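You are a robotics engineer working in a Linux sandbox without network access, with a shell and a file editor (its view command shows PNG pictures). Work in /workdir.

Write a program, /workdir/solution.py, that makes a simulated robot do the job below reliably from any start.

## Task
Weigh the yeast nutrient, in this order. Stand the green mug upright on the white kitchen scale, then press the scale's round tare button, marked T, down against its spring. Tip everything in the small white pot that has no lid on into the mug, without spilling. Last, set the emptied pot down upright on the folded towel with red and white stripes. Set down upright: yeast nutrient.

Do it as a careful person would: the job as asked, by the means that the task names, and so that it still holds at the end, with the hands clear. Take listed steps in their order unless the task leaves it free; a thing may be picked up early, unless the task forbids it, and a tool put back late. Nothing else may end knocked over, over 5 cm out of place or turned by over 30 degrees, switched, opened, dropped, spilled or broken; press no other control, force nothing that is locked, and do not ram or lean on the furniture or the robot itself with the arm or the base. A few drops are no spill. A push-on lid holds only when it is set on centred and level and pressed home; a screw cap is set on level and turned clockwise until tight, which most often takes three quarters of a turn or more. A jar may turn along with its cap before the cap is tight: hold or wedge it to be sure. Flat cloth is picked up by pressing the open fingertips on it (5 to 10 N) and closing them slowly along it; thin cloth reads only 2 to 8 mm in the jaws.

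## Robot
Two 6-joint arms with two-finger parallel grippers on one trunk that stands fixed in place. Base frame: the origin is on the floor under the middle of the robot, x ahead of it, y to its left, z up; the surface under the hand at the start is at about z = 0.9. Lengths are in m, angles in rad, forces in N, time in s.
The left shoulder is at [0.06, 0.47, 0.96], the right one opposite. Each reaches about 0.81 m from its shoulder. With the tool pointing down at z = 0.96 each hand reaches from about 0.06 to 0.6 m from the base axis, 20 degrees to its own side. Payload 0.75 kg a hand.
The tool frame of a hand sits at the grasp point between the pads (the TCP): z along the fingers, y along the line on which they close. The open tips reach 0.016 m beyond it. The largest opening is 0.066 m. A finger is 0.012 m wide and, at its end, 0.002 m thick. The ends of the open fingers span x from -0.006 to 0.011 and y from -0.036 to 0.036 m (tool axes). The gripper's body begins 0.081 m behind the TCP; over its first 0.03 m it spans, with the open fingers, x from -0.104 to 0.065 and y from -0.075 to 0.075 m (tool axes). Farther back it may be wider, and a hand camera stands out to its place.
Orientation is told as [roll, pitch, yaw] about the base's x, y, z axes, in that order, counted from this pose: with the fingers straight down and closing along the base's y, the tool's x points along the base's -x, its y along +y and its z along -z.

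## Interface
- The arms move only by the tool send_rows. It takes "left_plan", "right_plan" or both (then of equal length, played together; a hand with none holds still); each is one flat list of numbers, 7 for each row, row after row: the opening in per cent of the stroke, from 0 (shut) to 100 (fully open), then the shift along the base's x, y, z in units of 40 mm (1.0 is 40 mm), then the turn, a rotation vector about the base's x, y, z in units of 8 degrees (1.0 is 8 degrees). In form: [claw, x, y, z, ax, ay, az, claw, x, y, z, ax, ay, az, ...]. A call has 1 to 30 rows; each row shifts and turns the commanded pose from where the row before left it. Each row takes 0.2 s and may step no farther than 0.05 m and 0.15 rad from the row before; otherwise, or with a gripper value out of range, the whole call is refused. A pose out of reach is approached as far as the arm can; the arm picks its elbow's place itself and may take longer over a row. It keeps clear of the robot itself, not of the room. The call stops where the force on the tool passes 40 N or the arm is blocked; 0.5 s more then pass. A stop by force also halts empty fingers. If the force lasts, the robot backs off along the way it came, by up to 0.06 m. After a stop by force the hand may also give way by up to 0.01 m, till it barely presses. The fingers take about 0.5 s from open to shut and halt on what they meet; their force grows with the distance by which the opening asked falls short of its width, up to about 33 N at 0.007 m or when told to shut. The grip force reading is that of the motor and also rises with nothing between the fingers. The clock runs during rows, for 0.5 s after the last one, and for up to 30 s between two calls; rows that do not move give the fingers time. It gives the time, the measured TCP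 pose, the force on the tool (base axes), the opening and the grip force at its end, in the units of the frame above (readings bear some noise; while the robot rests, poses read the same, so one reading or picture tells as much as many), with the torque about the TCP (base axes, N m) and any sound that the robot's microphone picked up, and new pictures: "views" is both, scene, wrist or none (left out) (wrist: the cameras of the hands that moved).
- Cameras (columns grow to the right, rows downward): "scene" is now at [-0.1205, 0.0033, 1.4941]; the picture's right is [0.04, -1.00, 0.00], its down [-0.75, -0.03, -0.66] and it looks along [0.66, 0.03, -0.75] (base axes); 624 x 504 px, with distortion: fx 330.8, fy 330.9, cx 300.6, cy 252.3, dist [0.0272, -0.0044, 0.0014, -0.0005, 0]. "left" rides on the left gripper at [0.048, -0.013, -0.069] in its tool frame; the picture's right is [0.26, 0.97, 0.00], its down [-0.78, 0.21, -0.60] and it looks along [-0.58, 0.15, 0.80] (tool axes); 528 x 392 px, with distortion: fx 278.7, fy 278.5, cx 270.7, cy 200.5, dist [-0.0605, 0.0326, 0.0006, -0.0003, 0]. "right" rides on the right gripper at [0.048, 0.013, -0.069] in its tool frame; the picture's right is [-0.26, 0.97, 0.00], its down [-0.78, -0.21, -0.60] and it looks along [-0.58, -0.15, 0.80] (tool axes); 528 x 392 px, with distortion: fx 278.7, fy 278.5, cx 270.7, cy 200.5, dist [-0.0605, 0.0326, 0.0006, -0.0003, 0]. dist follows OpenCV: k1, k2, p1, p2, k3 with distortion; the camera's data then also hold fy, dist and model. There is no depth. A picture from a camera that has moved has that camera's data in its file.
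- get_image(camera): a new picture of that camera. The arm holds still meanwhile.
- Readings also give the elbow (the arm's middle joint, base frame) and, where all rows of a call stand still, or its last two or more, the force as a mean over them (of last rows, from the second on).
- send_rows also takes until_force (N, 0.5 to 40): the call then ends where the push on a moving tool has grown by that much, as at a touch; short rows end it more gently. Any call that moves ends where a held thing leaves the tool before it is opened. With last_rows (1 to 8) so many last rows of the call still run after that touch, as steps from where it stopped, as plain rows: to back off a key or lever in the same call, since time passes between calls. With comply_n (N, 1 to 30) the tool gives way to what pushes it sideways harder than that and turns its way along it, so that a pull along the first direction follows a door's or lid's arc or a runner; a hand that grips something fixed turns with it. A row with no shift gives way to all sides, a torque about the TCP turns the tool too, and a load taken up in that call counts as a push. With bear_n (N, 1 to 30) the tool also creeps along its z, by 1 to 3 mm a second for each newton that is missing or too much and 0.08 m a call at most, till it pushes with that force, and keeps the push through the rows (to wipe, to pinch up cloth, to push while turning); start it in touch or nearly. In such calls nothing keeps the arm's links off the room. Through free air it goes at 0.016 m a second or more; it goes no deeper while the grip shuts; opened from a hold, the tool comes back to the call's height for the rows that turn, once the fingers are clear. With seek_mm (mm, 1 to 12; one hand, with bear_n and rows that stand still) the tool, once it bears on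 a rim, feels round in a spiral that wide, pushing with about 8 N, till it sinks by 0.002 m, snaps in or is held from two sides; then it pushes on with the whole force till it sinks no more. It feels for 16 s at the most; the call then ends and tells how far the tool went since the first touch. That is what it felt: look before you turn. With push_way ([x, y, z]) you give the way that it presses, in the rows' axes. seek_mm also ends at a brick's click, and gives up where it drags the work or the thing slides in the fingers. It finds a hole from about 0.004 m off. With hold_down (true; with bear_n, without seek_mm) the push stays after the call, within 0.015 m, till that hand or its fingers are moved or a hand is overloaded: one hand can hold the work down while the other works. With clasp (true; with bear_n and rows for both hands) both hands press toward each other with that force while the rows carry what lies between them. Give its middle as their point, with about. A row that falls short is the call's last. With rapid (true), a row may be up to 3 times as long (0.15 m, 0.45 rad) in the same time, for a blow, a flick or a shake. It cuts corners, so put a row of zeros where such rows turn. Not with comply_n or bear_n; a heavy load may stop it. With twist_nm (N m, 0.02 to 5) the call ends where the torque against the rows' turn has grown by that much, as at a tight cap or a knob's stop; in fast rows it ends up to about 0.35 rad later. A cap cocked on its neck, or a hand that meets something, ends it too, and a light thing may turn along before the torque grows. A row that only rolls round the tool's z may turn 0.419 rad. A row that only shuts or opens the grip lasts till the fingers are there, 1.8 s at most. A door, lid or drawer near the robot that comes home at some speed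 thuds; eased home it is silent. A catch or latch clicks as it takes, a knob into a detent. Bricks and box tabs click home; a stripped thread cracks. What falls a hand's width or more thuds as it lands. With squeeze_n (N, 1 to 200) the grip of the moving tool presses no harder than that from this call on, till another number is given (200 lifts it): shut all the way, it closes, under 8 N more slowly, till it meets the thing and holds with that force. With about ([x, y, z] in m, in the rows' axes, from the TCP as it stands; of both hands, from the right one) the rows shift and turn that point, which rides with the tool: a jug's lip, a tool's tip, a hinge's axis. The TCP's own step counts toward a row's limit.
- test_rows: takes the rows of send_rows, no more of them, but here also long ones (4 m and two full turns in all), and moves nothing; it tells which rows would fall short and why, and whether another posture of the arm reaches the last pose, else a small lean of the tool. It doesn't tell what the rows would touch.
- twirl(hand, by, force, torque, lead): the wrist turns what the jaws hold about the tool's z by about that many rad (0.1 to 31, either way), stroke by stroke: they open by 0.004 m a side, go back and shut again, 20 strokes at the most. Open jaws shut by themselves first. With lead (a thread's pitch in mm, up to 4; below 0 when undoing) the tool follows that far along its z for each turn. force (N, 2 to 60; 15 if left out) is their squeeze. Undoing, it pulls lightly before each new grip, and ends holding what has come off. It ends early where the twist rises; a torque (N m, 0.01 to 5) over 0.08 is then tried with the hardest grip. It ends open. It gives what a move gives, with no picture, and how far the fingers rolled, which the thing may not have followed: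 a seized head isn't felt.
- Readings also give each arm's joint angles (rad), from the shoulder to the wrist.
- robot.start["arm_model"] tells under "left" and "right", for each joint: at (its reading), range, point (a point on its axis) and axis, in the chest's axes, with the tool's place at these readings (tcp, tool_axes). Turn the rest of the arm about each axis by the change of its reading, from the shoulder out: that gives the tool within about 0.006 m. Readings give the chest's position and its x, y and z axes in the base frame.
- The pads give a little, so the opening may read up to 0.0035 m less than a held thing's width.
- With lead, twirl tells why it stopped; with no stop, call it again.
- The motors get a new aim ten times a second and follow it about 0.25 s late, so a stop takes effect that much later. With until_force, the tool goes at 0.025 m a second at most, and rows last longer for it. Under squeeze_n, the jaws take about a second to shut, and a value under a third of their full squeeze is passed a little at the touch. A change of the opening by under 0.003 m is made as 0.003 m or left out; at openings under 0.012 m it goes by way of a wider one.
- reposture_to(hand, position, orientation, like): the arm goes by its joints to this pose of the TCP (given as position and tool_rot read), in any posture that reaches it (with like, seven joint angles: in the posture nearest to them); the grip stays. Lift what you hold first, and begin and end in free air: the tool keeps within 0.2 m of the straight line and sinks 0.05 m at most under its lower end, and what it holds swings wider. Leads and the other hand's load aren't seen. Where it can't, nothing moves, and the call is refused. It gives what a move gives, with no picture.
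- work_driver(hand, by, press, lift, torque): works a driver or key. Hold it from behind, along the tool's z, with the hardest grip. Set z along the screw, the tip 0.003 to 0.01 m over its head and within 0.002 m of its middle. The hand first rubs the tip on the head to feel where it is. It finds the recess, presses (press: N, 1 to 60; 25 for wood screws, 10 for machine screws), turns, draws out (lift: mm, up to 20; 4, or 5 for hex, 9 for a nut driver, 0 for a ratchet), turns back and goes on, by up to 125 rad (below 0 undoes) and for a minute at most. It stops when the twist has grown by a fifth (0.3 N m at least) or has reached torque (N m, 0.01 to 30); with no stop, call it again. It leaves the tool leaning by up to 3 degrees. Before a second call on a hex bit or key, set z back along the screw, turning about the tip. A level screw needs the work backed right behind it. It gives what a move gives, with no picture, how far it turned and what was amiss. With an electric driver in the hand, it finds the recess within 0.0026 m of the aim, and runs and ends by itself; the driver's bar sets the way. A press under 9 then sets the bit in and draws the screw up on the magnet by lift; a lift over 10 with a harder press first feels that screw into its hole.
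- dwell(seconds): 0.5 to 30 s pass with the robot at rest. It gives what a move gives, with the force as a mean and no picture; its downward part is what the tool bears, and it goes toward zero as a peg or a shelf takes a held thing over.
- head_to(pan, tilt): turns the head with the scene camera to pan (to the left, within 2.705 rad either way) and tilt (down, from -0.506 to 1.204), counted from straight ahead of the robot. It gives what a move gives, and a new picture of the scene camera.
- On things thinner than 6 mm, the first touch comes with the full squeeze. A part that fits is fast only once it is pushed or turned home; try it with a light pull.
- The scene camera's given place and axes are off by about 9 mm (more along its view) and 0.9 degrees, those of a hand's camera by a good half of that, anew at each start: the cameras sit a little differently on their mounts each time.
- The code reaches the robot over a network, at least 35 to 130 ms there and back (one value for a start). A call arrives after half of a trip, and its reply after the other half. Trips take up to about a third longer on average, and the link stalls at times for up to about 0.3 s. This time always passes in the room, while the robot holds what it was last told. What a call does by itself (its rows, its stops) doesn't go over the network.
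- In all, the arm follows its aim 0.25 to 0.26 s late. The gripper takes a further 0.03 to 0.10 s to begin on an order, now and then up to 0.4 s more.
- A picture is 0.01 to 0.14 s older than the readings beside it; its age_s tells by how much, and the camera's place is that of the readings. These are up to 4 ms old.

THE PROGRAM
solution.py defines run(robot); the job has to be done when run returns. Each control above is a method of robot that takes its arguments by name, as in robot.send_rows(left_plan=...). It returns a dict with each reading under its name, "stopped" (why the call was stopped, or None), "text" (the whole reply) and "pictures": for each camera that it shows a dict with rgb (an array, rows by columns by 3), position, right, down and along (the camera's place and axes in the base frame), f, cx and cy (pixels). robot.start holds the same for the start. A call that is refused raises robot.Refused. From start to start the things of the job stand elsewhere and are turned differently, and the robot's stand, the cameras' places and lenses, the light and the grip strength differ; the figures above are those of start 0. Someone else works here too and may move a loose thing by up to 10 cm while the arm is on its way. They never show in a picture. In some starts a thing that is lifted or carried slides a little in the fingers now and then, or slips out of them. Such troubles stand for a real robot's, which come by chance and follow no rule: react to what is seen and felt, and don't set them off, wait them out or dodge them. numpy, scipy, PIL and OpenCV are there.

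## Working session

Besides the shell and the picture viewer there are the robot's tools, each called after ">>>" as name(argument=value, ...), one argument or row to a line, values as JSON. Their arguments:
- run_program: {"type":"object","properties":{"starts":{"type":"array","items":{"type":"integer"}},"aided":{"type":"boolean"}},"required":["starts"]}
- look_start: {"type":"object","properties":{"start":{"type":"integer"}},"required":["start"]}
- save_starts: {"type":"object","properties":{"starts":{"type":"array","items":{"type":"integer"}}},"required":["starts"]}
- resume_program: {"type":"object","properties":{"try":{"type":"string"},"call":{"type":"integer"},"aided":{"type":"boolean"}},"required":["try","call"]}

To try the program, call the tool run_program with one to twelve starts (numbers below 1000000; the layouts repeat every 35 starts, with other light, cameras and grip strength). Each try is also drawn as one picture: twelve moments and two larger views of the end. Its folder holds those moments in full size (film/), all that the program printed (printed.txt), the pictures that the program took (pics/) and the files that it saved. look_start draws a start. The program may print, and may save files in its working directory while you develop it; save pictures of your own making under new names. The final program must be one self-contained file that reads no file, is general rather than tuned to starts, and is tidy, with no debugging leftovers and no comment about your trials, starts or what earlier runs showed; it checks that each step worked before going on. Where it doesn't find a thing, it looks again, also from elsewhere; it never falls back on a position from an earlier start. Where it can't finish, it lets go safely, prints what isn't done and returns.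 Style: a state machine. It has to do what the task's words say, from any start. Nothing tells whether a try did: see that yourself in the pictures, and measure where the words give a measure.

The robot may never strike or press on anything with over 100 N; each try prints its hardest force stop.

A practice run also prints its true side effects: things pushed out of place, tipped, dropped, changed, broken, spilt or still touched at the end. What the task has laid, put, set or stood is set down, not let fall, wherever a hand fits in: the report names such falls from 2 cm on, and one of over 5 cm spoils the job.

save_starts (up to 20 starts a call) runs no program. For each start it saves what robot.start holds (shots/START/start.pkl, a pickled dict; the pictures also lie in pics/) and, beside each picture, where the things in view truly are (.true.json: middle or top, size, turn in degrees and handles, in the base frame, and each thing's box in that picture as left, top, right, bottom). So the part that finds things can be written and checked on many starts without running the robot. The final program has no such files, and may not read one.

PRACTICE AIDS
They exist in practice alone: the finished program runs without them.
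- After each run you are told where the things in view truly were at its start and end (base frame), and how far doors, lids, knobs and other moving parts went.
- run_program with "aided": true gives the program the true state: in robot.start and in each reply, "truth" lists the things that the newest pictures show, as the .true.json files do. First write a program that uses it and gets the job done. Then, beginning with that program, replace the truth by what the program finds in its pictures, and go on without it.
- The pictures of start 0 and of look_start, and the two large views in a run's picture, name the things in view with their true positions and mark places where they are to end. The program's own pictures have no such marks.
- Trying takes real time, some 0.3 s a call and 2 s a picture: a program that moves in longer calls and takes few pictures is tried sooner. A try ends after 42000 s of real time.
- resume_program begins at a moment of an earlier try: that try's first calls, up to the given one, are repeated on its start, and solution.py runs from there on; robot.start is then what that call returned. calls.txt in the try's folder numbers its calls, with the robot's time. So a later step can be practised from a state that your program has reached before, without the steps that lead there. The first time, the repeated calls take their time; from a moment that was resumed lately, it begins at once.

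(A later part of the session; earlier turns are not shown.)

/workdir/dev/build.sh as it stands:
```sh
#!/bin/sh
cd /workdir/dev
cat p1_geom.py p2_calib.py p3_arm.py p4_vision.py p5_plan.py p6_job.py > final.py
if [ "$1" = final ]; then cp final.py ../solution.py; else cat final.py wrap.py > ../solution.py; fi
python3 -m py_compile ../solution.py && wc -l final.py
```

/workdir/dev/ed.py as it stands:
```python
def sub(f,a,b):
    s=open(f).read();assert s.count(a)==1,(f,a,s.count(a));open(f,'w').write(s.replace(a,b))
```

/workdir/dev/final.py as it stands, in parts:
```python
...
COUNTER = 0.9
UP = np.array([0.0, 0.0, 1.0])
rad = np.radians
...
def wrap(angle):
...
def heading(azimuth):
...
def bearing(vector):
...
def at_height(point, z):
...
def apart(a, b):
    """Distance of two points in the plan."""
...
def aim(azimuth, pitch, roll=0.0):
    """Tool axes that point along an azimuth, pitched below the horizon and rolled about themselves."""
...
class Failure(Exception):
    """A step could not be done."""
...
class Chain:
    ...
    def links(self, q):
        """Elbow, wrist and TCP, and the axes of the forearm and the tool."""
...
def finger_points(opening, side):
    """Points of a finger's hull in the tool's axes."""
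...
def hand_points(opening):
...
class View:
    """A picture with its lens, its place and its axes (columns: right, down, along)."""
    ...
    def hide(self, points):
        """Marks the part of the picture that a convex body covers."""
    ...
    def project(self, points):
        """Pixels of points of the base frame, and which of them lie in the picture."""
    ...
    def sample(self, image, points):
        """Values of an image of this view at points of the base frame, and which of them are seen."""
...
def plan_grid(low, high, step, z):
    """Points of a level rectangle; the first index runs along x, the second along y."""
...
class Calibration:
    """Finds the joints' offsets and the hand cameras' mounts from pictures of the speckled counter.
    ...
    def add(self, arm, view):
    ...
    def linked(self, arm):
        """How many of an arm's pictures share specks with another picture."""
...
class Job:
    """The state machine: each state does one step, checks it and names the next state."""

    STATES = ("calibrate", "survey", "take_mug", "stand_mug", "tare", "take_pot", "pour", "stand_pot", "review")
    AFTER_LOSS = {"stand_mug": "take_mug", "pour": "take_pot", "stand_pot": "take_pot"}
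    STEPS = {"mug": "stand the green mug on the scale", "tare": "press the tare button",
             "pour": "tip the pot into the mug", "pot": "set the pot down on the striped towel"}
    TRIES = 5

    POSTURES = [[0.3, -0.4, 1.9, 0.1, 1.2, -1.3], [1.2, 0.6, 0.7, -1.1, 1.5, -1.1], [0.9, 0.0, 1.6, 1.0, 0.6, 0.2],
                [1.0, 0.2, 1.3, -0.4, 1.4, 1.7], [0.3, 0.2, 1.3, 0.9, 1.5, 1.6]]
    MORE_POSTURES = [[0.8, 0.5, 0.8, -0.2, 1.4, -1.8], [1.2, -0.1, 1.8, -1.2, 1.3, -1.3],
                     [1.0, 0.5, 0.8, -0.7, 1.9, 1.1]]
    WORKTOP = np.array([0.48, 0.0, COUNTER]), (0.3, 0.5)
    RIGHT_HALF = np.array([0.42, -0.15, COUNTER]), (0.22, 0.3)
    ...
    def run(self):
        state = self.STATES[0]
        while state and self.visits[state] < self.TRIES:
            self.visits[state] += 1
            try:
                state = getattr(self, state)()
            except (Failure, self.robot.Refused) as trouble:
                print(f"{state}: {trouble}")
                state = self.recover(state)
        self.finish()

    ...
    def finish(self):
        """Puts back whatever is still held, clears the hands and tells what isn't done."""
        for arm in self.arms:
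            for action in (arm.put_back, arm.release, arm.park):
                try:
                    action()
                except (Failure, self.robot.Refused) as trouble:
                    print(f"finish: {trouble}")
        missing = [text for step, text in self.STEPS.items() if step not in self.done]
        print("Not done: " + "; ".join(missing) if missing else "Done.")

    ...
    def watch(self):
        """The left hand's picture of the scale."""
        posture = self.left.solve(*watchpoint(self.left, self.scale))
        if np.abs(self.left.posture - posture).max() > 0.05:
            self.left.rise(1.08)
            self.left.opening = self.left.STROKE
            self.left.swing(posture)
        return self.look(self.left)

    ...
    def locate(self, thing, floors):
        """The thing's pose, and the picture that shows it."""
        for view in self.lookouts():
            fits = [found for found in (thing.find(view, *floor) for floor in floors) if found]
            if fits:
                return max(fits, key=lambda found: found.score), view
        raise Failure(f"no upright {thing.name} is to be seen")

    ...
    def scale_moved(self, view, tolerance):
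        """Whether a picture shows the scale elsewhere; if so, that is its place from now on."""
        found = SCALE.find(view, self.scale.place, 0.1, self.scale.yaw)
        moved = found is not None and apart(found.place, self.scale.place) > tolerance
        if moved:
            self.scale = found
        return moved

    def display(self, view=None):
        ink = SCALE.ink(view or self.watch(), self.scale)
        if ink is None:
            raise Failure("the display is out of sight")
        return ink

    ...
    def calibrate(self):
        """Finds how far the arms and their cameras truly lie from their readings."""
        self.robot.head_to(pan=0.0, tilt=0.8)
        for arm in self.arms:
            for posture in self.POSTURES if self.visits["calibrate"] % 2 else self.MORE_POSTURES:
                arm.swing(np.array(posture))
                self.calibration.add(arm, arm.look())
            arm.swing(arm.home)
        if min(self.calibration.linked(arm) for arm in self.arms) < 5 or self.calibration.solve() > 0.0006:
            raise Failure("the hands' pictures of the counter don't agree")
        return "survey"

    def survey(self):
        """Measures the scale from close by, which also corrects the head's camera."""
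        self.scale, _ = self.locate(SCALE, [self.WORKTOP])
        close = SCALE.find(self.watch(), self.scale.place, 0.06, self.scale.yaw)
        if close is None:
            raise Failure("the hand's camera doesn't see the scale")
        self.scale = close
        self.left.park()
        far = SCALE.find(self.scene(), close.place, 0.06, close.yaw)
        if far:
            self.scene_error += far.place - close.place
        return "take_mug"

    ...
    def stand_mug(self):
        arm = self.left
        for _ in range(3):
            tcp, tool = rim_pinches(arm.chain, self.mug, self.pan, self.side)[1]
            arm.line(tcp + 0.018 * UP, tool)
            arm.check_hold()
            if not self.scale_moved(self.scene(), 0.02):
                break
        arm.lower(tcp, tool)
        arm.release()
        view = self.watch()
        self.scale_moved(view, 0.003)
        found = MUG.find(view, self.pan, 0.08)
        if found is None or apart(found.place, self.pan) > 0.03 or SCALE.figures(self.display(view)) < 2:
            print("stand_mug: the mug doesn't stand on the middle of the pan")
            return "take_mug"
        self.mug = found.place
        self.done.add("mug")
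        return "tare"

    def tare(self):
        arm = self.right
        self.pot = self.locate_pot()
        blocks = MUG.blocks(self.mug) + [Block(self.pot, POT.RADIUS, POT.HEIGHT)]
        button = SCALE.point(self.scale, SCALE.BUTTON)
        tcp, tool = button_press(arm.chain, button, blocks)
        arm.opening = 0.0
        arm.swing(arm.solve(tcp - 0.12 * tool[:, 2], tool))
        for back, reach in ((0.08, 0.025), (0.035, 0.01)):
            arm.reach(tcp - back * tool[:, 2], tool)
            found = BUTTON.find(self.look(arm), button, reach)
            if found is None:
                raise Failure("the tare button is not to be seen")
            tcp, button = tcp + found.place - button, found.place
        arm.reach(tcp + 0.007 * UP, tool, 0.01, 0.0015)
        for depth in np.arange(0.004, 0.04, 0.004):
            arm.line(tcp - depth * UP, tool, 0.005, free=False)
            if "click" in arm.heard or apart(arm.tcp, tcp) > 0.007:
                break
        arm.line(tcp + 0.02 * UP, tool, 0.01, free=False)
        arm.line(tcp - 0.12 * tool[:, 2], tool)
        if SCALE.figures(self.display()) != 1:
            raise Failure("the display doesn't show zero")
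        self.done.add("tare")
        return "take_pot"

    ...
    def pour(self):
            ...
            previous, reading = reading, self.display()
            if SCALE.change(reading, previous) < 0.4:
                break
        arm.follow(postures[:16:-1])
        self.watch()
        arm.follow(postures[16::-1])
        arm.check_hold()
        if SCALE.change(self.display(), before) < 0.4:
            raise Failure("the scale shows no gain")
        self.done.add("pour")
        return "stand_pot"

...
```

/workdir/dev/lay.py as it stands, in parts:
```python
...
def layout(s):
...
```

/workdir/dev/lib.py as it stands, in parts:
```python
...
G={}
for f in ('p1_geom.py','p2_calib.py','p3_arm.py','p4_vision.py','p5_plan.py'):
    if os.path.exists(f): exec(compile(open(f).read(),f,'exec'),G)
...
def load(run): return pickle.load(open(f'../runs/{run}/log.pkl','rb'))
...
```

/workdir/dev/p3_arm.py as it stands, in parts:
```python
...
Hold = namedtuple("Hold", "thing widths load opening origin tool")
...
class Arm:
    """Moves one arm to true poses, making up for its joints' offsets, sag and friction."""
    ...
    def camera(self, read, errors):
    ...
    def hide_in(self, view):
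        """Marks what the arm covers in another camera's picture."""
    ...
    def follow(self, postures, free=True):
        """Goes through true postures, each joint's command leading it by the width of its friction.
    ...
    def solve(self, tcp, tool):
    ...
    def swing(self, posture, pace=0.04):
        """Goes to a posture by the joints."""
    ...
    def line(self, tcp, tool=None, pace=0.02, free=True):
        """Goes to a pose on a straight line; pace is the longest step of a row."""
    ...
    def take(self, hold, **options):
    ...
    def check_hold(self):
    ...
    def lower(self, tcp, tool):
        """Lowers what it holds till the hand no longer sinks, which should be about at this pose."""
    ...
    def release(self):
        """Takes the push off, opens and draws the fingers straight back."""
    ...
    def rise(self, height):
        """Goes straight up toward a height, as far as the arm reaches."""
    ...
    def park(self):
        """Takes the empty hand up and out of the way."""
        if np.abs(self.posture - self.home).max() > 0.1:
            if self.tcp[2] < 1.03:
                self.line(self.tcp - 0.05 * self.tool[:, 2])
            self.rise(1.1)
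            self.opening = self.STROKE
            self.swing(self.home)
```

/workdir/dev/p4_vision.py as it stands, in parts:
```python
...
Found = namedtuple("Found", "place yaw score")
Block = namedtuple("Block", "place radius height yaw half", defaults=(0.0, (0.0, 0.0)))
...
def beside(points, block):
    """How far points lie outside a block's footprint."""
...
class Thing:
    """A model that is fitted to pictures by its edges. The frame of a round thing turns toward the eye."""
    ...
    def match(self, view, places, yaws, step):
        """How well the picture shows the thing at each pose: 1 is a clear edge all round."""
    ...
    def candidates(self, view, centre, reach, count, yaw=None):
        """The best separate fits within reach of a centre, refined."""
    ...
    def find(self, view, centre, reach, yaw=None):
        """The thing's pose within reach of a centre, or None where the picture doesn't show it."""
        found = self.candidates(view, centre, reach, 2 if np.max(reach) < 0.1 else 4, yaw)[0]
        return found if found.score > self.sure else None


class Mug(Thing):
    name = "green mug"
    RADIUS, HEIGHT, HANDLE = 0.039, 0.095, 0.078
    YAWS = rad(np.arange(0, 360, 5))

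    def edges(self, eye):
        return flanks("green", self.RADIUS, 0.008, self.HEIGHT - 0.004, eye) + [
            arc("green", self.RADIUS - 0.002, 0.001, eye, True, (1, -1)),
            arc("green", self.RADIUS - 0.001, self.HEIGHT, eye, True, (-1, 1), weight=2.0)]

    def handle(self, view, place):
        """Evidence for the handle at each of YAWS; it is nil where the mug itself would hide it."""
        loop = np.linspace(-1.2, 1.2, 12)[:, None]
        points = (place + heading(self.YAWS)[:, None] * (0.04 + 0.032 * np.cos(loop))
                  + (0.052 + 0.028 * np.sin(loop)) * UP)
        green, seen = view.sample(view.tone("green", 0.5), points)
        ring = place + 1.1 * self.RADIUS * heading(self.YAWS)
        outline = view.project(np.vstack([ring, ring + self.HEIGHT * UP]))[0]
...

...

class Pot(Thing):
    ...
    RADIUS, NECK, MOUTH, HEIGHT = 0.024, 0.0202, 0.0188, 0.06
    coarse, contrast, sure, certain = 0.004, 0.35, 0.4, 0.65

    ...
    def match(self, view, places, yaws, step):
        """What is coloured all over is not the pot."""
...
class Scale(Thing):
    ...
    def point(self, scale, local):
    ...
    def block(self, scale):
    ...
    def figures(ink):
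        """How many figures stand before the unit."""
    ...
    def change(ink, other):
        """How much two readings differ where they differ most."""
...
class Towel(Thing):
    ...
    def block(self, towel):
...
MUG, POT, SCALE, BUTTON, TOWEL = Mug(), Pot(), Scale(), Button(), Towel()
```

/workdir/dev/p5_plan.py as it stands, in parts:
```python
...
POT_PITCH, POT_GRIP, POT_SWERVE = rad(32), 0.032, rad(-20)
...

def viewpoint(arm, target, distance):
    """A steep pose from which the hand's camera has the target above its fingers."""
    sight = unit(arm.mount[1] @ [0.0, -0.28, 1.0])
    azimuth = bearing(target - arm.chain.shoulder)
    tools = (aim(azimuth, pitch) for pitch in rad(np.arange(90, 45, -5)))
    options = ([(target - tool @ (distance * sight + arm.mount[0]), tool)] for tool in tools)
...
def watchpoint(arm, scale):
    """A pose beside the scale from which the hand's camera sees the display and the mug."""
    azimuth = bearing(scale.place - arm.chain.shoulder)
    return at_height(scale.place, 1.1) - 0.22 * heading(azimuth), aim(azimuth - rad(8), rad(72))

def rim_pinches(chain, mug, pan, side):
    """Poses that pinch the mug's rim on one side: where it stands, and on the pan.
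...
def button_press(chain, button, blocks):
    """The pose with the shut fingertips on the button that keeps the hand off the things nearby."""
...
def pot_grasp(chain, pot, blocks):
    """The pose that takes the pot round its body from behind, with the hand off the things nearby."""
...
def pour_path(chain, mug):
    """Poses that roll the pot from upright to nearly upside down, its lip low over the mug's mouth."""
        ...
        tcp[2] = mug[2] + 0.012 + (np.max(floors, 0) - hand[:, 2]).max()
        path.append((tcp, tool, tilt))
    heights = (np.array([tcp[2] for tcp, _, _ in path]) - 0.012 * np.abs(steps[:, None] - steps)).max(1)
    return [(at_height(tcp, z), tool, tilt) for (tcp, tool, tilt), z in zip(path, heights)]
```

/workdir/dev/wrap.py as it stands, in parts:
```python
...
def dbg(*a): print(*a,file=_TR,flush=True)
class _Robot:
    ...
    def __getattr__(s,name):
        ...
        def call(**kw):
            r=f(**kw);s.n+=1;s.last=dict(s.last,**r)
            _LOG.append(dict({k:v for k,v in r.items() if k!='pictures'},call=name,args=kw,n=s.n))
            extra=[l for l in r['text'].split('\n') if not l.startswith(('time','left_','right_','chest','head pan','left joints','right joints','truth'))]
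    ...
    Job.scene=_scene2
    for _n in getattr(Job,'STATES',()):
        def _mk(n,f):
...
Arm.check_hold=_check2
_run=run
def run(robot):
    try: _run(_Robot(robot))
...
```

```bash
cd /workdir/dev; cp p6_job.py p6_old.py; cat > p6_job.py <<'E'
# ---------------------------------------------------------------- the job

class Job:
    """The state machine: each state does one step, checks it and names the next state.

    After a failure it clears the hands and goes on with the first goal that isn't reached.
    """

    GOALS = {"arms": ("calibrate", "calibrate the arms"),
             "scale": ("survey", "find the scale"),
             "mug": ("take_mug", "stand the green mug on the scale"),
             "tare": ("tare", "press the tare button"),
             "pour": ("take_pot", "tip the pot into the mug"),
             "pot": ("take_pot", "set the pot down on the striped towel")}
    TRIES = 8

    POSTURES = [[0.3, -0.4, 1.9, 0.1, 1.2, -1.3], [1.2, 0.6, 0.7, -1.1, 1.5, -1.1], [0.9, 0.0, 1.6, 1.0, 0.6, 0.2],
                [1.0, 0.2, 1.3, -0.4, 1.4, 1.7], [0.3, 0.2, 1.3, 0.9, 1.5, 1.6]]
    MORE_POSTURES = [[0.8, 0.5, 0.8, -0.2, 1.4, -1.8], [1.2, -0.1, 1.8, -1.2, 1.3, -1.3],
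                     [1.0, 0.5, 0.8, -0.7, 1.9, 1.1]]
    WORKTOP = np.array([0.48, 0.0, COUNTER]), (0.3, 0.5)
    RIGHT_HALF = np.array([0.42, -0.15, COUNTER]), (0.24, 0.3)

    def __init__(self, robot):
        self.robot = robot
        self.troubles = Failure, robot.Refused
        self.left, self.right = self.arms = Arm(robot, "left"), Arm(robot, "right")
        self.calibration = Calibration()
        self.scene_error = np.zeros(3)
        self.scale = self.towel = self.mug = self.pinch_side = self.zero = None
        self.done = set()
        self.visits = Counter()

    def run(self):
        state = self.pending()
        while state and self.visits[state] < self.TRIES:
            self.visits[state] += 1
            try:
                state = getattr(self, state)()
            except self.troubles as trouble:
                print(f"{state}: {trouble}")
                self.clear_hands()
                state = self.pending()
        self.clear_hands()
        missing = [text for goal, (_, text) in self.GOALS.items() if goal not in self.done]
        print("Not done: " + "; ".join(missing) if missing else "Done.")

    def pending(self):
        return next((state for goal, (state, _) in self.GOALS.items() if goal not in self.done), None)

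    def clear_hands(self):
        """Puts back whatever is still held and takes the hands away."""
        for arm in self.arms:
            for action in (arm.put_back, arm.release, arm.park):
                for _ in range(3):
                    try:
                        action()
                        break
                    except self.troubles as trouble:
                        print(f"clearing the hands: {trouble}")

    @property
    def pan(self):
        return self.scale.place + SCALE.HEIGHT * UP

    # -- looking

    def scene(self):
        view = View(self.robot.get_image(camera="scene")["pictures"]["scene"])
        view.place -= self.scene_error
        for arm in self.arms:
            arm.hide_in(view)
        return view

    def look(self, arm):
        view = arm.look()
        for other in self.arms:
            if other is not arm:
                other.hide_in(view)
        return view

    def look_from(self, arm, pose):
        posture = arm.solve(*pose)
        if np.abs(arm.posture - posture).max() > 0.05:
            if arm.tcp[2] < 1.05:
                arm.rise(1.08)
            arm.opening = arm.STROKE
            arm.swing(posture)
        return self.look(arm)

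    def watch(self):
        """The left hand's picture of the scale."""
        return self.look_from(self.left, watchpoint(self.left, self.scale))

    def lookouts(self):
        """Pictures of the counter: from the head, then with the hands away, then from the hands."""
        yield self.scene()
        for arm in self.arms:
            arm.park()
        yield self.scene()
        for arm in self.arms:
            for x, y in ((0.35, 0.3), (0.5, 0.25), (0.38, 0.08)):
                yield self.look_from(arm, viewpoint(arm, np.array([x, -arm.chain.sign * y, COUNTER]), 0.32, 80))
            arm.park()

    def locate(self, thing):
        """The pose of a flat thing on the counter."""
        for view in self.lookouts():
            found = thing.find(view, *self.WORKTOP)
            if found:
                return found
        raise Failure(f"the {thing.name} is not to be seen")

    def locate_vessel(self, arm, thing, area):
        """Looks down on each place that may hold the mug or the pot till one does; gives it and both pictures."""
        for view in self.lookouts():
            for guess in thing.candidates(view, *area, 4)[:2]:
                if guess.score > thing.sure and apart(guess.place, arm.chain.shoulder) < 0.72:
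                    above = self.look_from(arm, viewpoint(arm, guess.place + 0.05 * UP, 0.22, thing.steepest))
                    found = self.standing(thing, above, guess.place, 0.04)
                    if found and found.score > thing.certain:
                        return found.place, (view, above)
        raise Failure(f"no upright {thing.name} is to be seen")

    def standing(self, thing, view, near, reach):
        """The best fit of a thing near a place, on the surface that lies there: counter, scale or towel."""
        blocks = [SCALE.block(self.scale)] + ([TOWEL.block(self.towel)] if self.towel else [])
        fits = []
        for height in [0.0] + [block.height for block in blocks if beside(near, block) < reach]:
            found = thing.find(view, at_height(near, COUNTER + height), reach)
            if found and height == max([block.height for block in blocks if beside(found.place, block) < 0] + [0.0]):
                fits.append(found)
        return max(fits, key=lambda found: found.score, default=None)

    def scale_moved(self, view, tolerance):
        """Whether a picture shows the scale elsewhere; if so, that is its place from now on."""
        found = SCALE.find(view, self.scale.place, 0.1, self.scale.yaw)
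        moved = found is not None and apart(found.place, self.scale.place) > tolerance
        if moved:
            self.scale = found
        return moved

    def check_mug(self, view):
        """Measures the mug on the pan."""
        found = MUG.find(view, self.pan, 0.06)
        if found is None or apart(found.place, self.pan) > 0.035:
            self.done -= {"mug"} if "pour" in self.done else {"mug", "tare"}
            raise Failure("the mug doesn't stand on the middle of the pan")
        self.mug = found.place

    def display(self):
        ink = SCALE.ink(self.watch(), self.scale)
        if ink is None:
            raise Failure("the display is out of sight")
        return ink

    def approach(self, arm, thing, place, grasp, opening, stations):
        """Brings the open fingers round a thing by way of two stations, each given as (back, up).

        It sees at every stop that the thing is still there, and gives its place as last measured.
        """
        def station(back, up):
            tcp, tool = grasp(place)
            return tcp - back * tool[:, 2] + up * UP, tool

        arm.opening = opening
        arm.swing(arm.solve(*station(*stations[0])))
        if not thing.shown(self.look(arm), place):
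            raise Failure(f"the {thing.name} has gone from its place")
        arm.reach(*station(*stations[1]))
        found = thing.find(self.look(arm), place, 0.03)
        if found is None or apart(found.place, place) > 0.012:
            raise Failure(f"the {thing.name} has gone from its place")
        place = found.place
        tcp, tool = station(0.0, 0.0)
        arm.reach(tcp, tool, 0.01)
        if np.linalg.norm(arm.tcp - tcp) > 0.006 or not thing.shown(self.look(arm), place):
            arm.line(*station(*stations[1]), 0.01)
            raise Failure(f"the {thing.name} is not between the fingers")
        return place

    # -- states

    def calibrate(self):
        """Finds how far the arms and their cameras truly lie from their readings."""
        self.robot.head_to(pan=0.0, tilt=0.8)
        for arm in self.arms:
            for posture in self.POSTURES if self.visits["calibrate"] % 2 else self.MORE_POSTURES:
                arm.swing(np.array(posture))
                self.calibration.add(arm, arm.look())
            arm.swing(arm.home)
        if min(self.calibration.linked(arm) for arm in self.arms) < 5 or self.calibration.solve() > 0.0006:
            raise Failure("the hands' pictures of the counter don't agree")
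        self.done.add("arms")
        return "survey"

    def survey(self):
        """Measures the scale from close by, which also corrects the head's camera."""
        self.scale = self.locate(SCALE)
        close = SCALE.find(self.watch(), self.scale.place, 0.06, self.scale.yaw)
        if close is None:
            raise Failure("the hand's camera doesn't see the scale")
        self.scale = close
        self.left.park()
        far = SCALE.find(self.scene(), close.place, 0.06, close.yaw)
        if far:
            self.scene_error += far.place - close.place
        self.done.add("scale")
        return "take_mug"

    def take_mug(self):
        """Pinches the rim on the side away from the handle, and lifts the mug just above the pan's level."""
        arm = self.left
        mug, views = self.locate_vessel(arm, MUG, self.WORKTOP)
        handle = sum(MUG.handle(view, mug) for view in views)
        toward = bearing(mug - arm.chain.shoulder)
        self.pinch_side = min((1, -1), key=lambda side: handle[
            np.abs(wrap(MUG.YAWS - toward - side * rad(100))) < rad(50)].max())
        self.mug = self.approach(arm, MUG, mug, lambda at: rim_pinches(arm.chain, at, self.pan, self.pinch_side)[0],
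                                 0.03, ((0.09, 0.0), (0.045, 0.0)))
        arm.take(Hold(MUG, (0.002, 0.018), 3.0, 0.028, arm.tcp, arm.tool))
        arm.line(arm.hold.origin + (self.pan[2] + 0.018 - self.mug[2]) * UP, pace=0.01)
        arm.check_hold()
        return "stand_mug"

    def stand_mug(self):
        arm = self.left
        for _ in range(3):
            tcp, tool = rim_pinches(arm.chain, self.mug, self.pan, self.pinch_side)[1]
            arm.line(tcp + 0.018 * UP, tool)
            arm.check_hold()
            if not self.scale_moved(self.scene(), 0.02):
                break
        arm.lower(tcp, tool)
        arm.release()
        view = self.watch()
        self.scale_moved(view, 0.004)
        self.check_mug(view)
        self.done.add("mug")
        return self.pending()

    def tare(self):
        """Presses the button with the shut fingertips till it has clicked, and reads the display."""
        arm = self.right
        pot, _ = self.locate_vessel(arm, POT, self.RIGHT_HALF)
        self.check_mug(self.watch())
        button = SCALE.point(self.scale, SCALE.BUTTON)
        tcp, tool = button_press(arm.chain, button, MUG.blocks(self.mug) + [Block(pot, POT.RADIUS, POT.HEIGHT)])
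        arm.opening = 0.0
        arm.swing(arm.solve(tcp - 0.12 * tool[:, 2], tool))
        for back, reach in ((0.08, 0.025), (0.035, 0.01)):
            arm.reach(tcp - back * tool[:, 2], tool)
            found = BUTTON.find(self.look(arm), button, reach)
            if found is None:
                raise Failure("the tare button is not to be seen")
            tcp, button = tcp + found.place - button, found.place
        arm.reach(tcp + 0.007 * UP, tool, 0.01, 0.0015)
        for depth in np.arange(0.004, 0.04, 0.004):
            clicked = "click" in arm.heard
            arm.line(tcp - depth * UP, tool, 0.005, free=False)
            if clicked or apart(arm.tcp, tcp) > 0.007:
                break
        arm.line(tcp + 0.02 * UP, tool, 0.01, free=False)
        arm.line(tcp - 0.12 * tool[:, 2], tool)
        self.zero = self.display()
        if SCALE.figures(self.zero) != 1:
            raise Failure("the display doesn't show zero")
        self.done.add("tare")
        return "take_pot"

    def take_pot(self):
        arm = self.right
        arm.park()
        self.towel = self.locate(TOWEL)
        pot, _ = self.locate_vessel(arm, POT, self.RIGHT_HALF)
        blocks = MUG.blocks(self.mug) + [SCALE.block(self.scale), TOWEL.block(self.towel)]
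        self.approach(arm, POT, pot, lambda at: pot_grasp(arm.chain, at, blocks), arm.STROKE,
                      ((0.07, 0.04), (0.055, 0.0)))
        arm.take(Hold(POT, (0.036, 0.052), 0.5, arm.STROKE, arm.tcp, arm.tool), squeeze_n=15)
        arm.line(arm.hold.origin + 0.03 * UP, pace=0.01)
        arm.check_hold()
        return "stand_pot" if "pour" in self.done else "pour"

    def pour(self):
        """Rolls the pot over the mug and rocks it there till the scale gains no more."""
        arm = self.right
        for _ in range(3):
            aimed_at, path = self.mug, pour_path(arm.chain, self.mug)
            arm.rise(path[0][0][2])
            arm.reach(*path[0])
            arm.check_hold()
            self.check_mug(self.watch())
            if apart(self.mug, aimed_at) < 0.004:
                break
        postures = [arm.solve(*pose) for pose in path]
        try:
            arm.follow([q for a, b in zip(postures, postures[1:]) for q in ((a + b) / 2, b)])
            self.robot.dwell(seconds=2.0)
            reading = self.display()
            for _ in range(4):
                arm.check_hold()
                arm.follow(postures[-2:-6:-1] + postures[-4:])
                self.robot.dwell(seconds=1.5)
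                previous, reading = reading, self.display()
                if SCALE.change(reading, previous) < 0.4:
                    break
        finally:
            reached = int(np.abs(postures - arm.posture).sum(1).argmin())
            arm.follow(postures[reached::-1])
        arm.check_hold()
        if SCALE.change(reading, self.zero) < 0.4:
            raise Failure("the scale shows no gain")
        self.done.add("pour")
        return "stand_pot"

    def stand_pot(self):
        arm = self.right
        self.left.park()
        blocks = MUG.blocks(self.mug) + [SCALE.block(self.scale)]
        arm.rise(self.mug[2] + MUG.HEIGHT + POT_GRIP)
        for _ in range(3):
            aimed_at = self.towel.place
            tcp, tool = pot_grasp(arm.chain, aimed_at + TOWEL.HEIGHT * UP, blocks)
            arm.line(at_height(tcp, arm.tcp[2]), tool)
            arm.line(tcp + 0.025 * UP, tool)
            arm.check_hold()
            self.towel = TOWEL.find(self.scene(), aimed_at, 0.12)
            if self.towel is None:
                raise Failure("the towel has gone from its place")
            if apart(self.towel.place, aimed_at) < 0.025:
                break
        arm.lower(tcp, tool)
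        arm.release()
        return "review"

    def review(self):
        """Sees that the pot and the mug stand as they should."""
        self.right.park()
        self.towel = self.locate(TOWEL)
        pot, _ = self.locate_vessel(self.right, POT, self.RIGHT_HALF)
        if apart(pot, self.towel.place) > 0.04:
            raise Failure("the pot doesn't stand on the middle of the towel")
        self.done.add("pot")
        self.right.park()
        self.check_mug(self.watch())
        return None


def run(robot):
    Job(robot).run()
E
python3 - <<'E'
from ed import sub
sub('p5_plan.py','''def viewpoint(arm, target, distance):
    """A steep pose from which the hand's camera has the target above its fingers."""''','''def viewpoint(arm, target, distance, steepest):
    """A pose, pitched by up to so many degrees, from which the hand's camera sees the target beyond its fingers."""''')
sub('p5_plan.py','np.arange(90, 45, -5)','np.arange(steepest, 45, -5)')
sub('p5_plan.py','aim(azimuth - rad(8), rad(72))','aim(azimuth - rad(8), rad(63))')
sub('p5_plan.py','''        path.append((tcp, tool, tilt))
    heights = (np.array([tcp[2] for tcp, _, _ in path]) - 0.012 * np.abs(steps[:, None] - steps)).max(1)
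    return [(at_height(tcp, z), tool, tilt) for (tcp, tool, tilt), z in zip(path, heights)]''','''        path.append((tcp, tool))
    heights = (np.array([tcp[2] for tcp, _ in path]) - 0.012 * np.abs(steps[:, None] - steps)).max(1)
    return [(at_height(tcp, z), tool) for (tcp, tool), z in zip(path, heights)]''')
sub('p4_vision.py','''        return found if found.score > self.sure else None
''','''        return found if found.score > self.sure else None

    def shown(self, view, place):
        """Whether a picture, which may show little of a round thing, agrees with its being at this place."""
        return self.match(view, place[None], np.zeros(1), 0.006)[0] > 0.2
''')
sub('p4_vision.py','''    YAWS = rad(np.arange(0, 360, 5))
''','''    YAWS = rad(np.arange(0, 360, 5))
    sure, certain, steepest = 0.35, 0.45, 70
''')
sub('p4_vision.py','coarse, contrast, sure, certain = 0.004, 0.35, 0.4, 0.65','coarse, contrast, sure, certain, steepest = 0.004, 0.35, 0.4, 0.65, 90')
sub('p3_arm.py','''            if self.tcp[2] < 1.03:
                self.line(self.tcp - 0.05 * self.tool[:, 2])
            self.rise(1.1)''','''            self.rise(1.1)''')
sub('wrap.py',"for _n in getattr(Job,'STATES',()):","for _n in 'calibrate survey take_mug stand_mug tare take_pot pour stand_pot review clear_hands'.split():")
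sub('wrap.py',"_run=run\n","""_shown=Thing.shown
def _shown2(self,view,place):
    dbg(f'    shown {self.name} v{len(_VIEWS)-1} {self.match(view, place[None], np.zeros(1), 0.006)[0]:.2f}');return _shown(self,view,place)
Thing.shown=_shown2
_run=run
""")
E
cat > t12.py <<'E'
from lib import *
from lay import layout
from scipy.spatial import cKDTree
def body(ch,q,w):
    e,wr,t,f,tool=ch.links(q);return t+hand_points(w)@tool.T
for s in range(40):
    S=pickle.load(open(f'../shots/{s}/start.pkl','rb'))
    class Rb: start=S
    L,R=Arm(Rb,'left'),Arm(Rb,'right');l=layout(s);sc=Found(at_height(l['pan'],0.9),0.0,1)
    q=L.solve(*watchpoint(L,sc));L.read=q;v=View(S['pictures']['left']);v.place,v.axes=L.camera(q,L.errors)
    for sd in(1,-1): v.hide(L.tcp+finger_points(0.066,sd)@L.tool.T)
    dist=cv2.distanceTransform(np.pad(1-v.hidden,1),cv2.DIST_L2,5)[1:-1,1:-1]
    cells=SCALE.point(sc,plan_grid((-0.012,-0.03),(0.012,0.03),0.002,0.0)+SCALE.DISPLAY);v.hidden=v.hidden*0
    m=v.sample(dist,cells)[0].min()
    ring=l['pan']+0.039*heading(rad(np.arange(0,360,10)));mm=v.sample(dist,np.vstack([ring,ring+0.095*UP]))[0].min()
    T=cKDTree(body(L.chain,q,0.066));path=pour_path(R.chain,l['pan']);qs=[R.solve(*p) for p in path]
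    c=min(T.query(body(R.chain,x,0.048))[0].min() for x in qs)
    b=button_press(R.chain,SCALE.point(sc,SCALE.BUTTON),MUG.blocks(l['pan'])+[Block(l['pot'],0.024,0.06)])
    cb=min(T.query(body(R.chain,R.solve(b[0]-k*b[1][:,2],b[1]),0))[0].min() for k in(0,0.06,0.12))
    print(s,f'disp {m:.0f} mug {mm:.0f} q3 {q[2]:.2f} q5 {q[4]:.2f} clear pour {c:.3f} button {cb:.3f} minq3 {min(x[2] for x in qs):.2f}',end=' | ' if s%2==0 else '\n')
E
python3 t12.py
```

```text
0 disp 8 mug 56 q3 1.73 q5 1.15 clear pour 0.092 button 0.089 minq3 1.50 | 1 disp 8 mug 57 q3 1.73 q5 1.15 clear pour 0.092 button 0.077 minq3 1.49
2 disp 17 mug 55 q3 1.74 q5 1.15 clear pour 0.080 button 0.082 minq3 1.08 | 3 disp 7 mug 56 q3 1.73 q5 1.15 clear pour 0.092 button 0.089 minq3 1.49
4 disp 13 mug 56 q3 1.84 q5 1.16 clear pour 0.092 button 0.083 minq3 1.28 | 5 disp 8 mug 56 q3 1.73 q5 1.15 clear pour 0.092 button 0.071 minq3 1.50
6 disp 13 mug 55 q3 1.84 q5 1.16 clear pour 0.092 button 0.083 minq3 1.28 | 7 disp 16 mug 56 q3 1.94 q5 1.18 clear pour 0.090 button 0.076 minq3 1.01
8 disp 9 mug 56 q3 1.73 q5 1.15 clear pour 0.092 button 0.089 minq3 1.50 | 9 disp 9 mug 55 q3 1.73 q5 1.15 clear pour 0.092 button 0.089 minq3 1.50
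10 disp 17 mug 54 q3 1.94 q5 1.18 clear pour 0.090 button 0.076 minq3 1.01 | 11 disp 9 mug 54 q3 1.73 q5 1.15 clear pour 0.092 button 0.089 minq3 1.49
12 disp 15 mug 56 q3 1.48 q5 1.17 clear pour 0.069 button 0.072 minq3 1.10 | 13 disp 15 mug 56 q3 1.48 q5 1.17 clear pour 0.069 button 0.072 minq3 1.10
14 disp 7 mug 56 q3 1.73 q5 1.15 clear pour 0.092 button 0.089 minq3 1.50 | 15 disp 12 mug 56 q3 1.84 q5 1.16 clear pour 0.092 button 0.083 minq3 1.28
16 disp 16 mug 56 q3 1.94 q5 1.18 clear pour 0.090 button 0.076 minq3 1.01 | 17 disp 14 mug 55 q3 1.61 q5 1.15 clear pour 0.081 button 0.079 minq3 1.32
18 disp 16 mug 55 q3 1.74 q5 1.15 clear pour 0.080 button 0.073 minq3 1.08 | 19 disp 8 mug 55 q3 1.73 q5 1.15 clear pour 0.092 button 0.089 minq3 1.50
20 disp 16 mug 56 q3 1.47 q5 1.17 clear pour 0.069 button 0.072 minq3 1.10 | 21 disp 16 mug 55 q3 1.48 q5 1.17 clear pour 0.069 button 0.072 minq3 1.10
22 disp 15 mug 55 q3 1.47 q5 1.17 clear pour 0.069 button 0.072 minq3 1.10 | 23 disp 17 mug 55 q3 1.73 q5 1.15 clear pour 0.080 button 0.073 minq3 1.08
24 disp 7 mug 56 q3 1.73 q5 1.15 clear pour 0.092 button 0.089 minq3 1.50 | 25 disp 8 mug 57 q3 1.73 q5 1.15 clear pour 0.092 button 0.089 minq3 1.50
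26 disp 16 mug 56 q3 1.74 q5 1.15 clear pour 0.080 button 0.073 minq3 1.08 | 27 disp 15 mug 56 q3 1.73 q5 1.15 clear pour 0.080 button 0.073 minq3 1.08
28 disp 9 mug 54 q3 1.73 q5 1.15 clear pour 0.092 button 0.084 minq3 1.50 | 29 disp 18 mug 55 q3 1.94 q5 1.18 clear pour 0.090 button 0.076 minq3 1.01
30 disp 11 mug 56 q3 1.61 q5 1.15 clear pour 0.081 button 0.079 minq3 1.32 | 31 disp 15 mug 55 q3 1.48 q5 1.17 clear pour 0.069 button 0.072 minq3 1.10
32 disp 8 mug 54 q3 1.73 q5 1.15 clear pour 0.092 button 0.089 minq3 1.50 | 33 disp 17 mug 56 q3 1.94 q5 1.18 clear pour 0.090 button 0.076 minq3 1.01
34 disp 15 mug 57 q3 1.73 q5 1.15 clear pour 0.080 button 0.073 minq3 1.08 | 35 disp 7 mug 56 q3 1.73 q5 1.15 clear pour 0.092 button 0.089 minq3 1.50
36 disp 9 mug 56 q3 1.73 q5 1.15 clear pour 0.092 button 0.077 minq3 1.50 | 37 disp 17 mug 55 q3 1.74 q5 1.15 clear pour 0.080 button 0.082 minq3 1.08
38 disp 8 mug 55 q3 1.73 q5 1.15 clear pour 0.092 button 0.089 minq3 1.50 | 39 disp 13 mug 55 q3 1.84 q5 1.16 clear pour 0.092 button 0.083 minq3 1.28
```

```bash
cd /workdir/dev; cat > t13.py <<'E'
from lib import *
from lay import layout
for pitch,sw,back,z in((63,8,.22,1.1),(66,8,.22,1.1),(60,8,.22,1.1),(63,14,.22,1.1),(60,14,.22,1.1),(57,14,.22,1.1),(60,18,.22,1.1)):
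  out=[]
  for s in (0,7,12,4):
    S=pickle.load(open(f'../shots/{s}/start.pkl','rb'))
    class Rb: start=S
    L=Arm(Rb,'left');l=layout(s);sc=Found(at_height(l['pan'],0.9),0.0,1)
    az=bearing(sc.place-L.chain.shoulder)
    q=L.solve(at_height(sc.place,z)-back*heading(az),aim(az-rad(sw),rad(pitch)));L.read=q;v=View(S['pictures']['left']);v.place,v.axes=L.camera(q,L.errors)
    for sd in(1,-1): v.hide(L.tcp+finger_points(0.066,sd)@L.tool.T)
    dist=cv2.distanceTransform(np.pad(1-v.hidden,1),cv2.DIST_L2,5)[1:-1,1:-1]
    cells=SCALE.point(sc,plan_grid((-0.012,-0.03),(0.012,0.03),0.002,0.0)+SCALE.DISPLAY);v.hidden=v.hidden*0
    m=v.sample(dist,cells)[0].min()
    ring=l['pan']+0.039*heading(rad(np.arange(0,360,10)));mm=v.sample(dist,np.vstack([ring,ring+0.095*UP]))[0].min()
    out.append(f'{m:.0f}/{mm:.0f} {v.project(cells)[0].mean((0,1)).round()}')
  print(pitch,sw,back,z,out)
E
python3 t13.py
```

```text
63 8 0.22 1.1 ['8/56 [205. 103.]', '16/56 [211.  97.]', '15/56 [211.  99.]', '13/56 [206. 101.]']
66 8 0.22 1.1 ['0/58 [203. 115.]', '6/57 [209. 109.]', '5/58 [209. 110.]', '3/57 [204. 112.]']
60 8 0.22 1.1 ['19/53 [207.  91.]', '26/53 [213.  85.]', '26/53 [213.  87.]', '23/53 [208.  89.]']
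63 14 0.22 1.1 ['18/36 [220. 110.]', '24/36 [226. 104.]', '23/36 [226. 105.]', '22/35 [221. 108.]']
60 14 0.22 1.1 ['24/33 [222.  99.]', '31/33 [228.  92.]', '30/33 [228.  94.]', '28/32 [224.  96.]']
57 14 0.22 1.1 ['33/30 [225.  87.]', '41/30 [230.  80.]', '40/30 [231.  81.]', '37/30 [226.  84.]']
60 18 0.22 1.1 ['33/20 [233. 103.]', '38/19 [238.  96.]', '37/20 [238.  98.]', '36/19 [234. 100.]']
```

```bash
cd /workdir/dev; python3 - <<'E'
from ed import sub
sub('p5_plan.py','aim(azimuth - rad(8), rad(63))','aim(azimuth - rad(11), rad(58))')
E
./build.sh
cat > brief.sh <<'E'
#!/bin/sh
# one line per run: lowest scores and events
for r in "$@"; do python3 - "$r" <<'P'
import sys,re,collections
r=sys.argv[1];T=open(f'/workdir/runs/{r}/trace.txt').read().split('\n');st='';S=collections.defaultdict(list);ev=[]
for l in T:
    if l.startswith('=='): st=l.split()[1]
    m=re.match(r'\s+find (.*) v\d+(\w) .* score (\S+)/\S+( NONE)?',l)
    if m: S[m[1].split()[-1]+m[2]].append(m[3][1:]+('!' if m[4] else ''))
    m=re.match(r'\s+shown (.*) v\d+ (\S+)',l)
    if m: S['sh'+m[1].split()[-1]].append(m[2].lstrip('0'))
    m=re.match(r'\s+(change|figures|calib) (.*)',l)
    if m: S[m[1][:3]].append(m[2])
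    m=re.match(r'\s+hold (\w) #\d+ w (\S+)',l)
    if m and (not S['w'+m[1]] or abs(float(S['w'+m[1]][-1])-1000*float(m[2]))>0.6): S['w'+m[1]].append(f'{1000*float(m[2]):.1f}')
    if 'FAIL' in l or ('STOP' in l and 'click' not in l) or 'Error' in l: ev.append(st+':'+l.strip()[:150])
print(r,' | '.join(k+' '+' '.join(v) for k,v in S.items()));[print('   ',e) for e in ev]
P
done
E
chmod +x brief.sh
```

```text
1221 final.py
```

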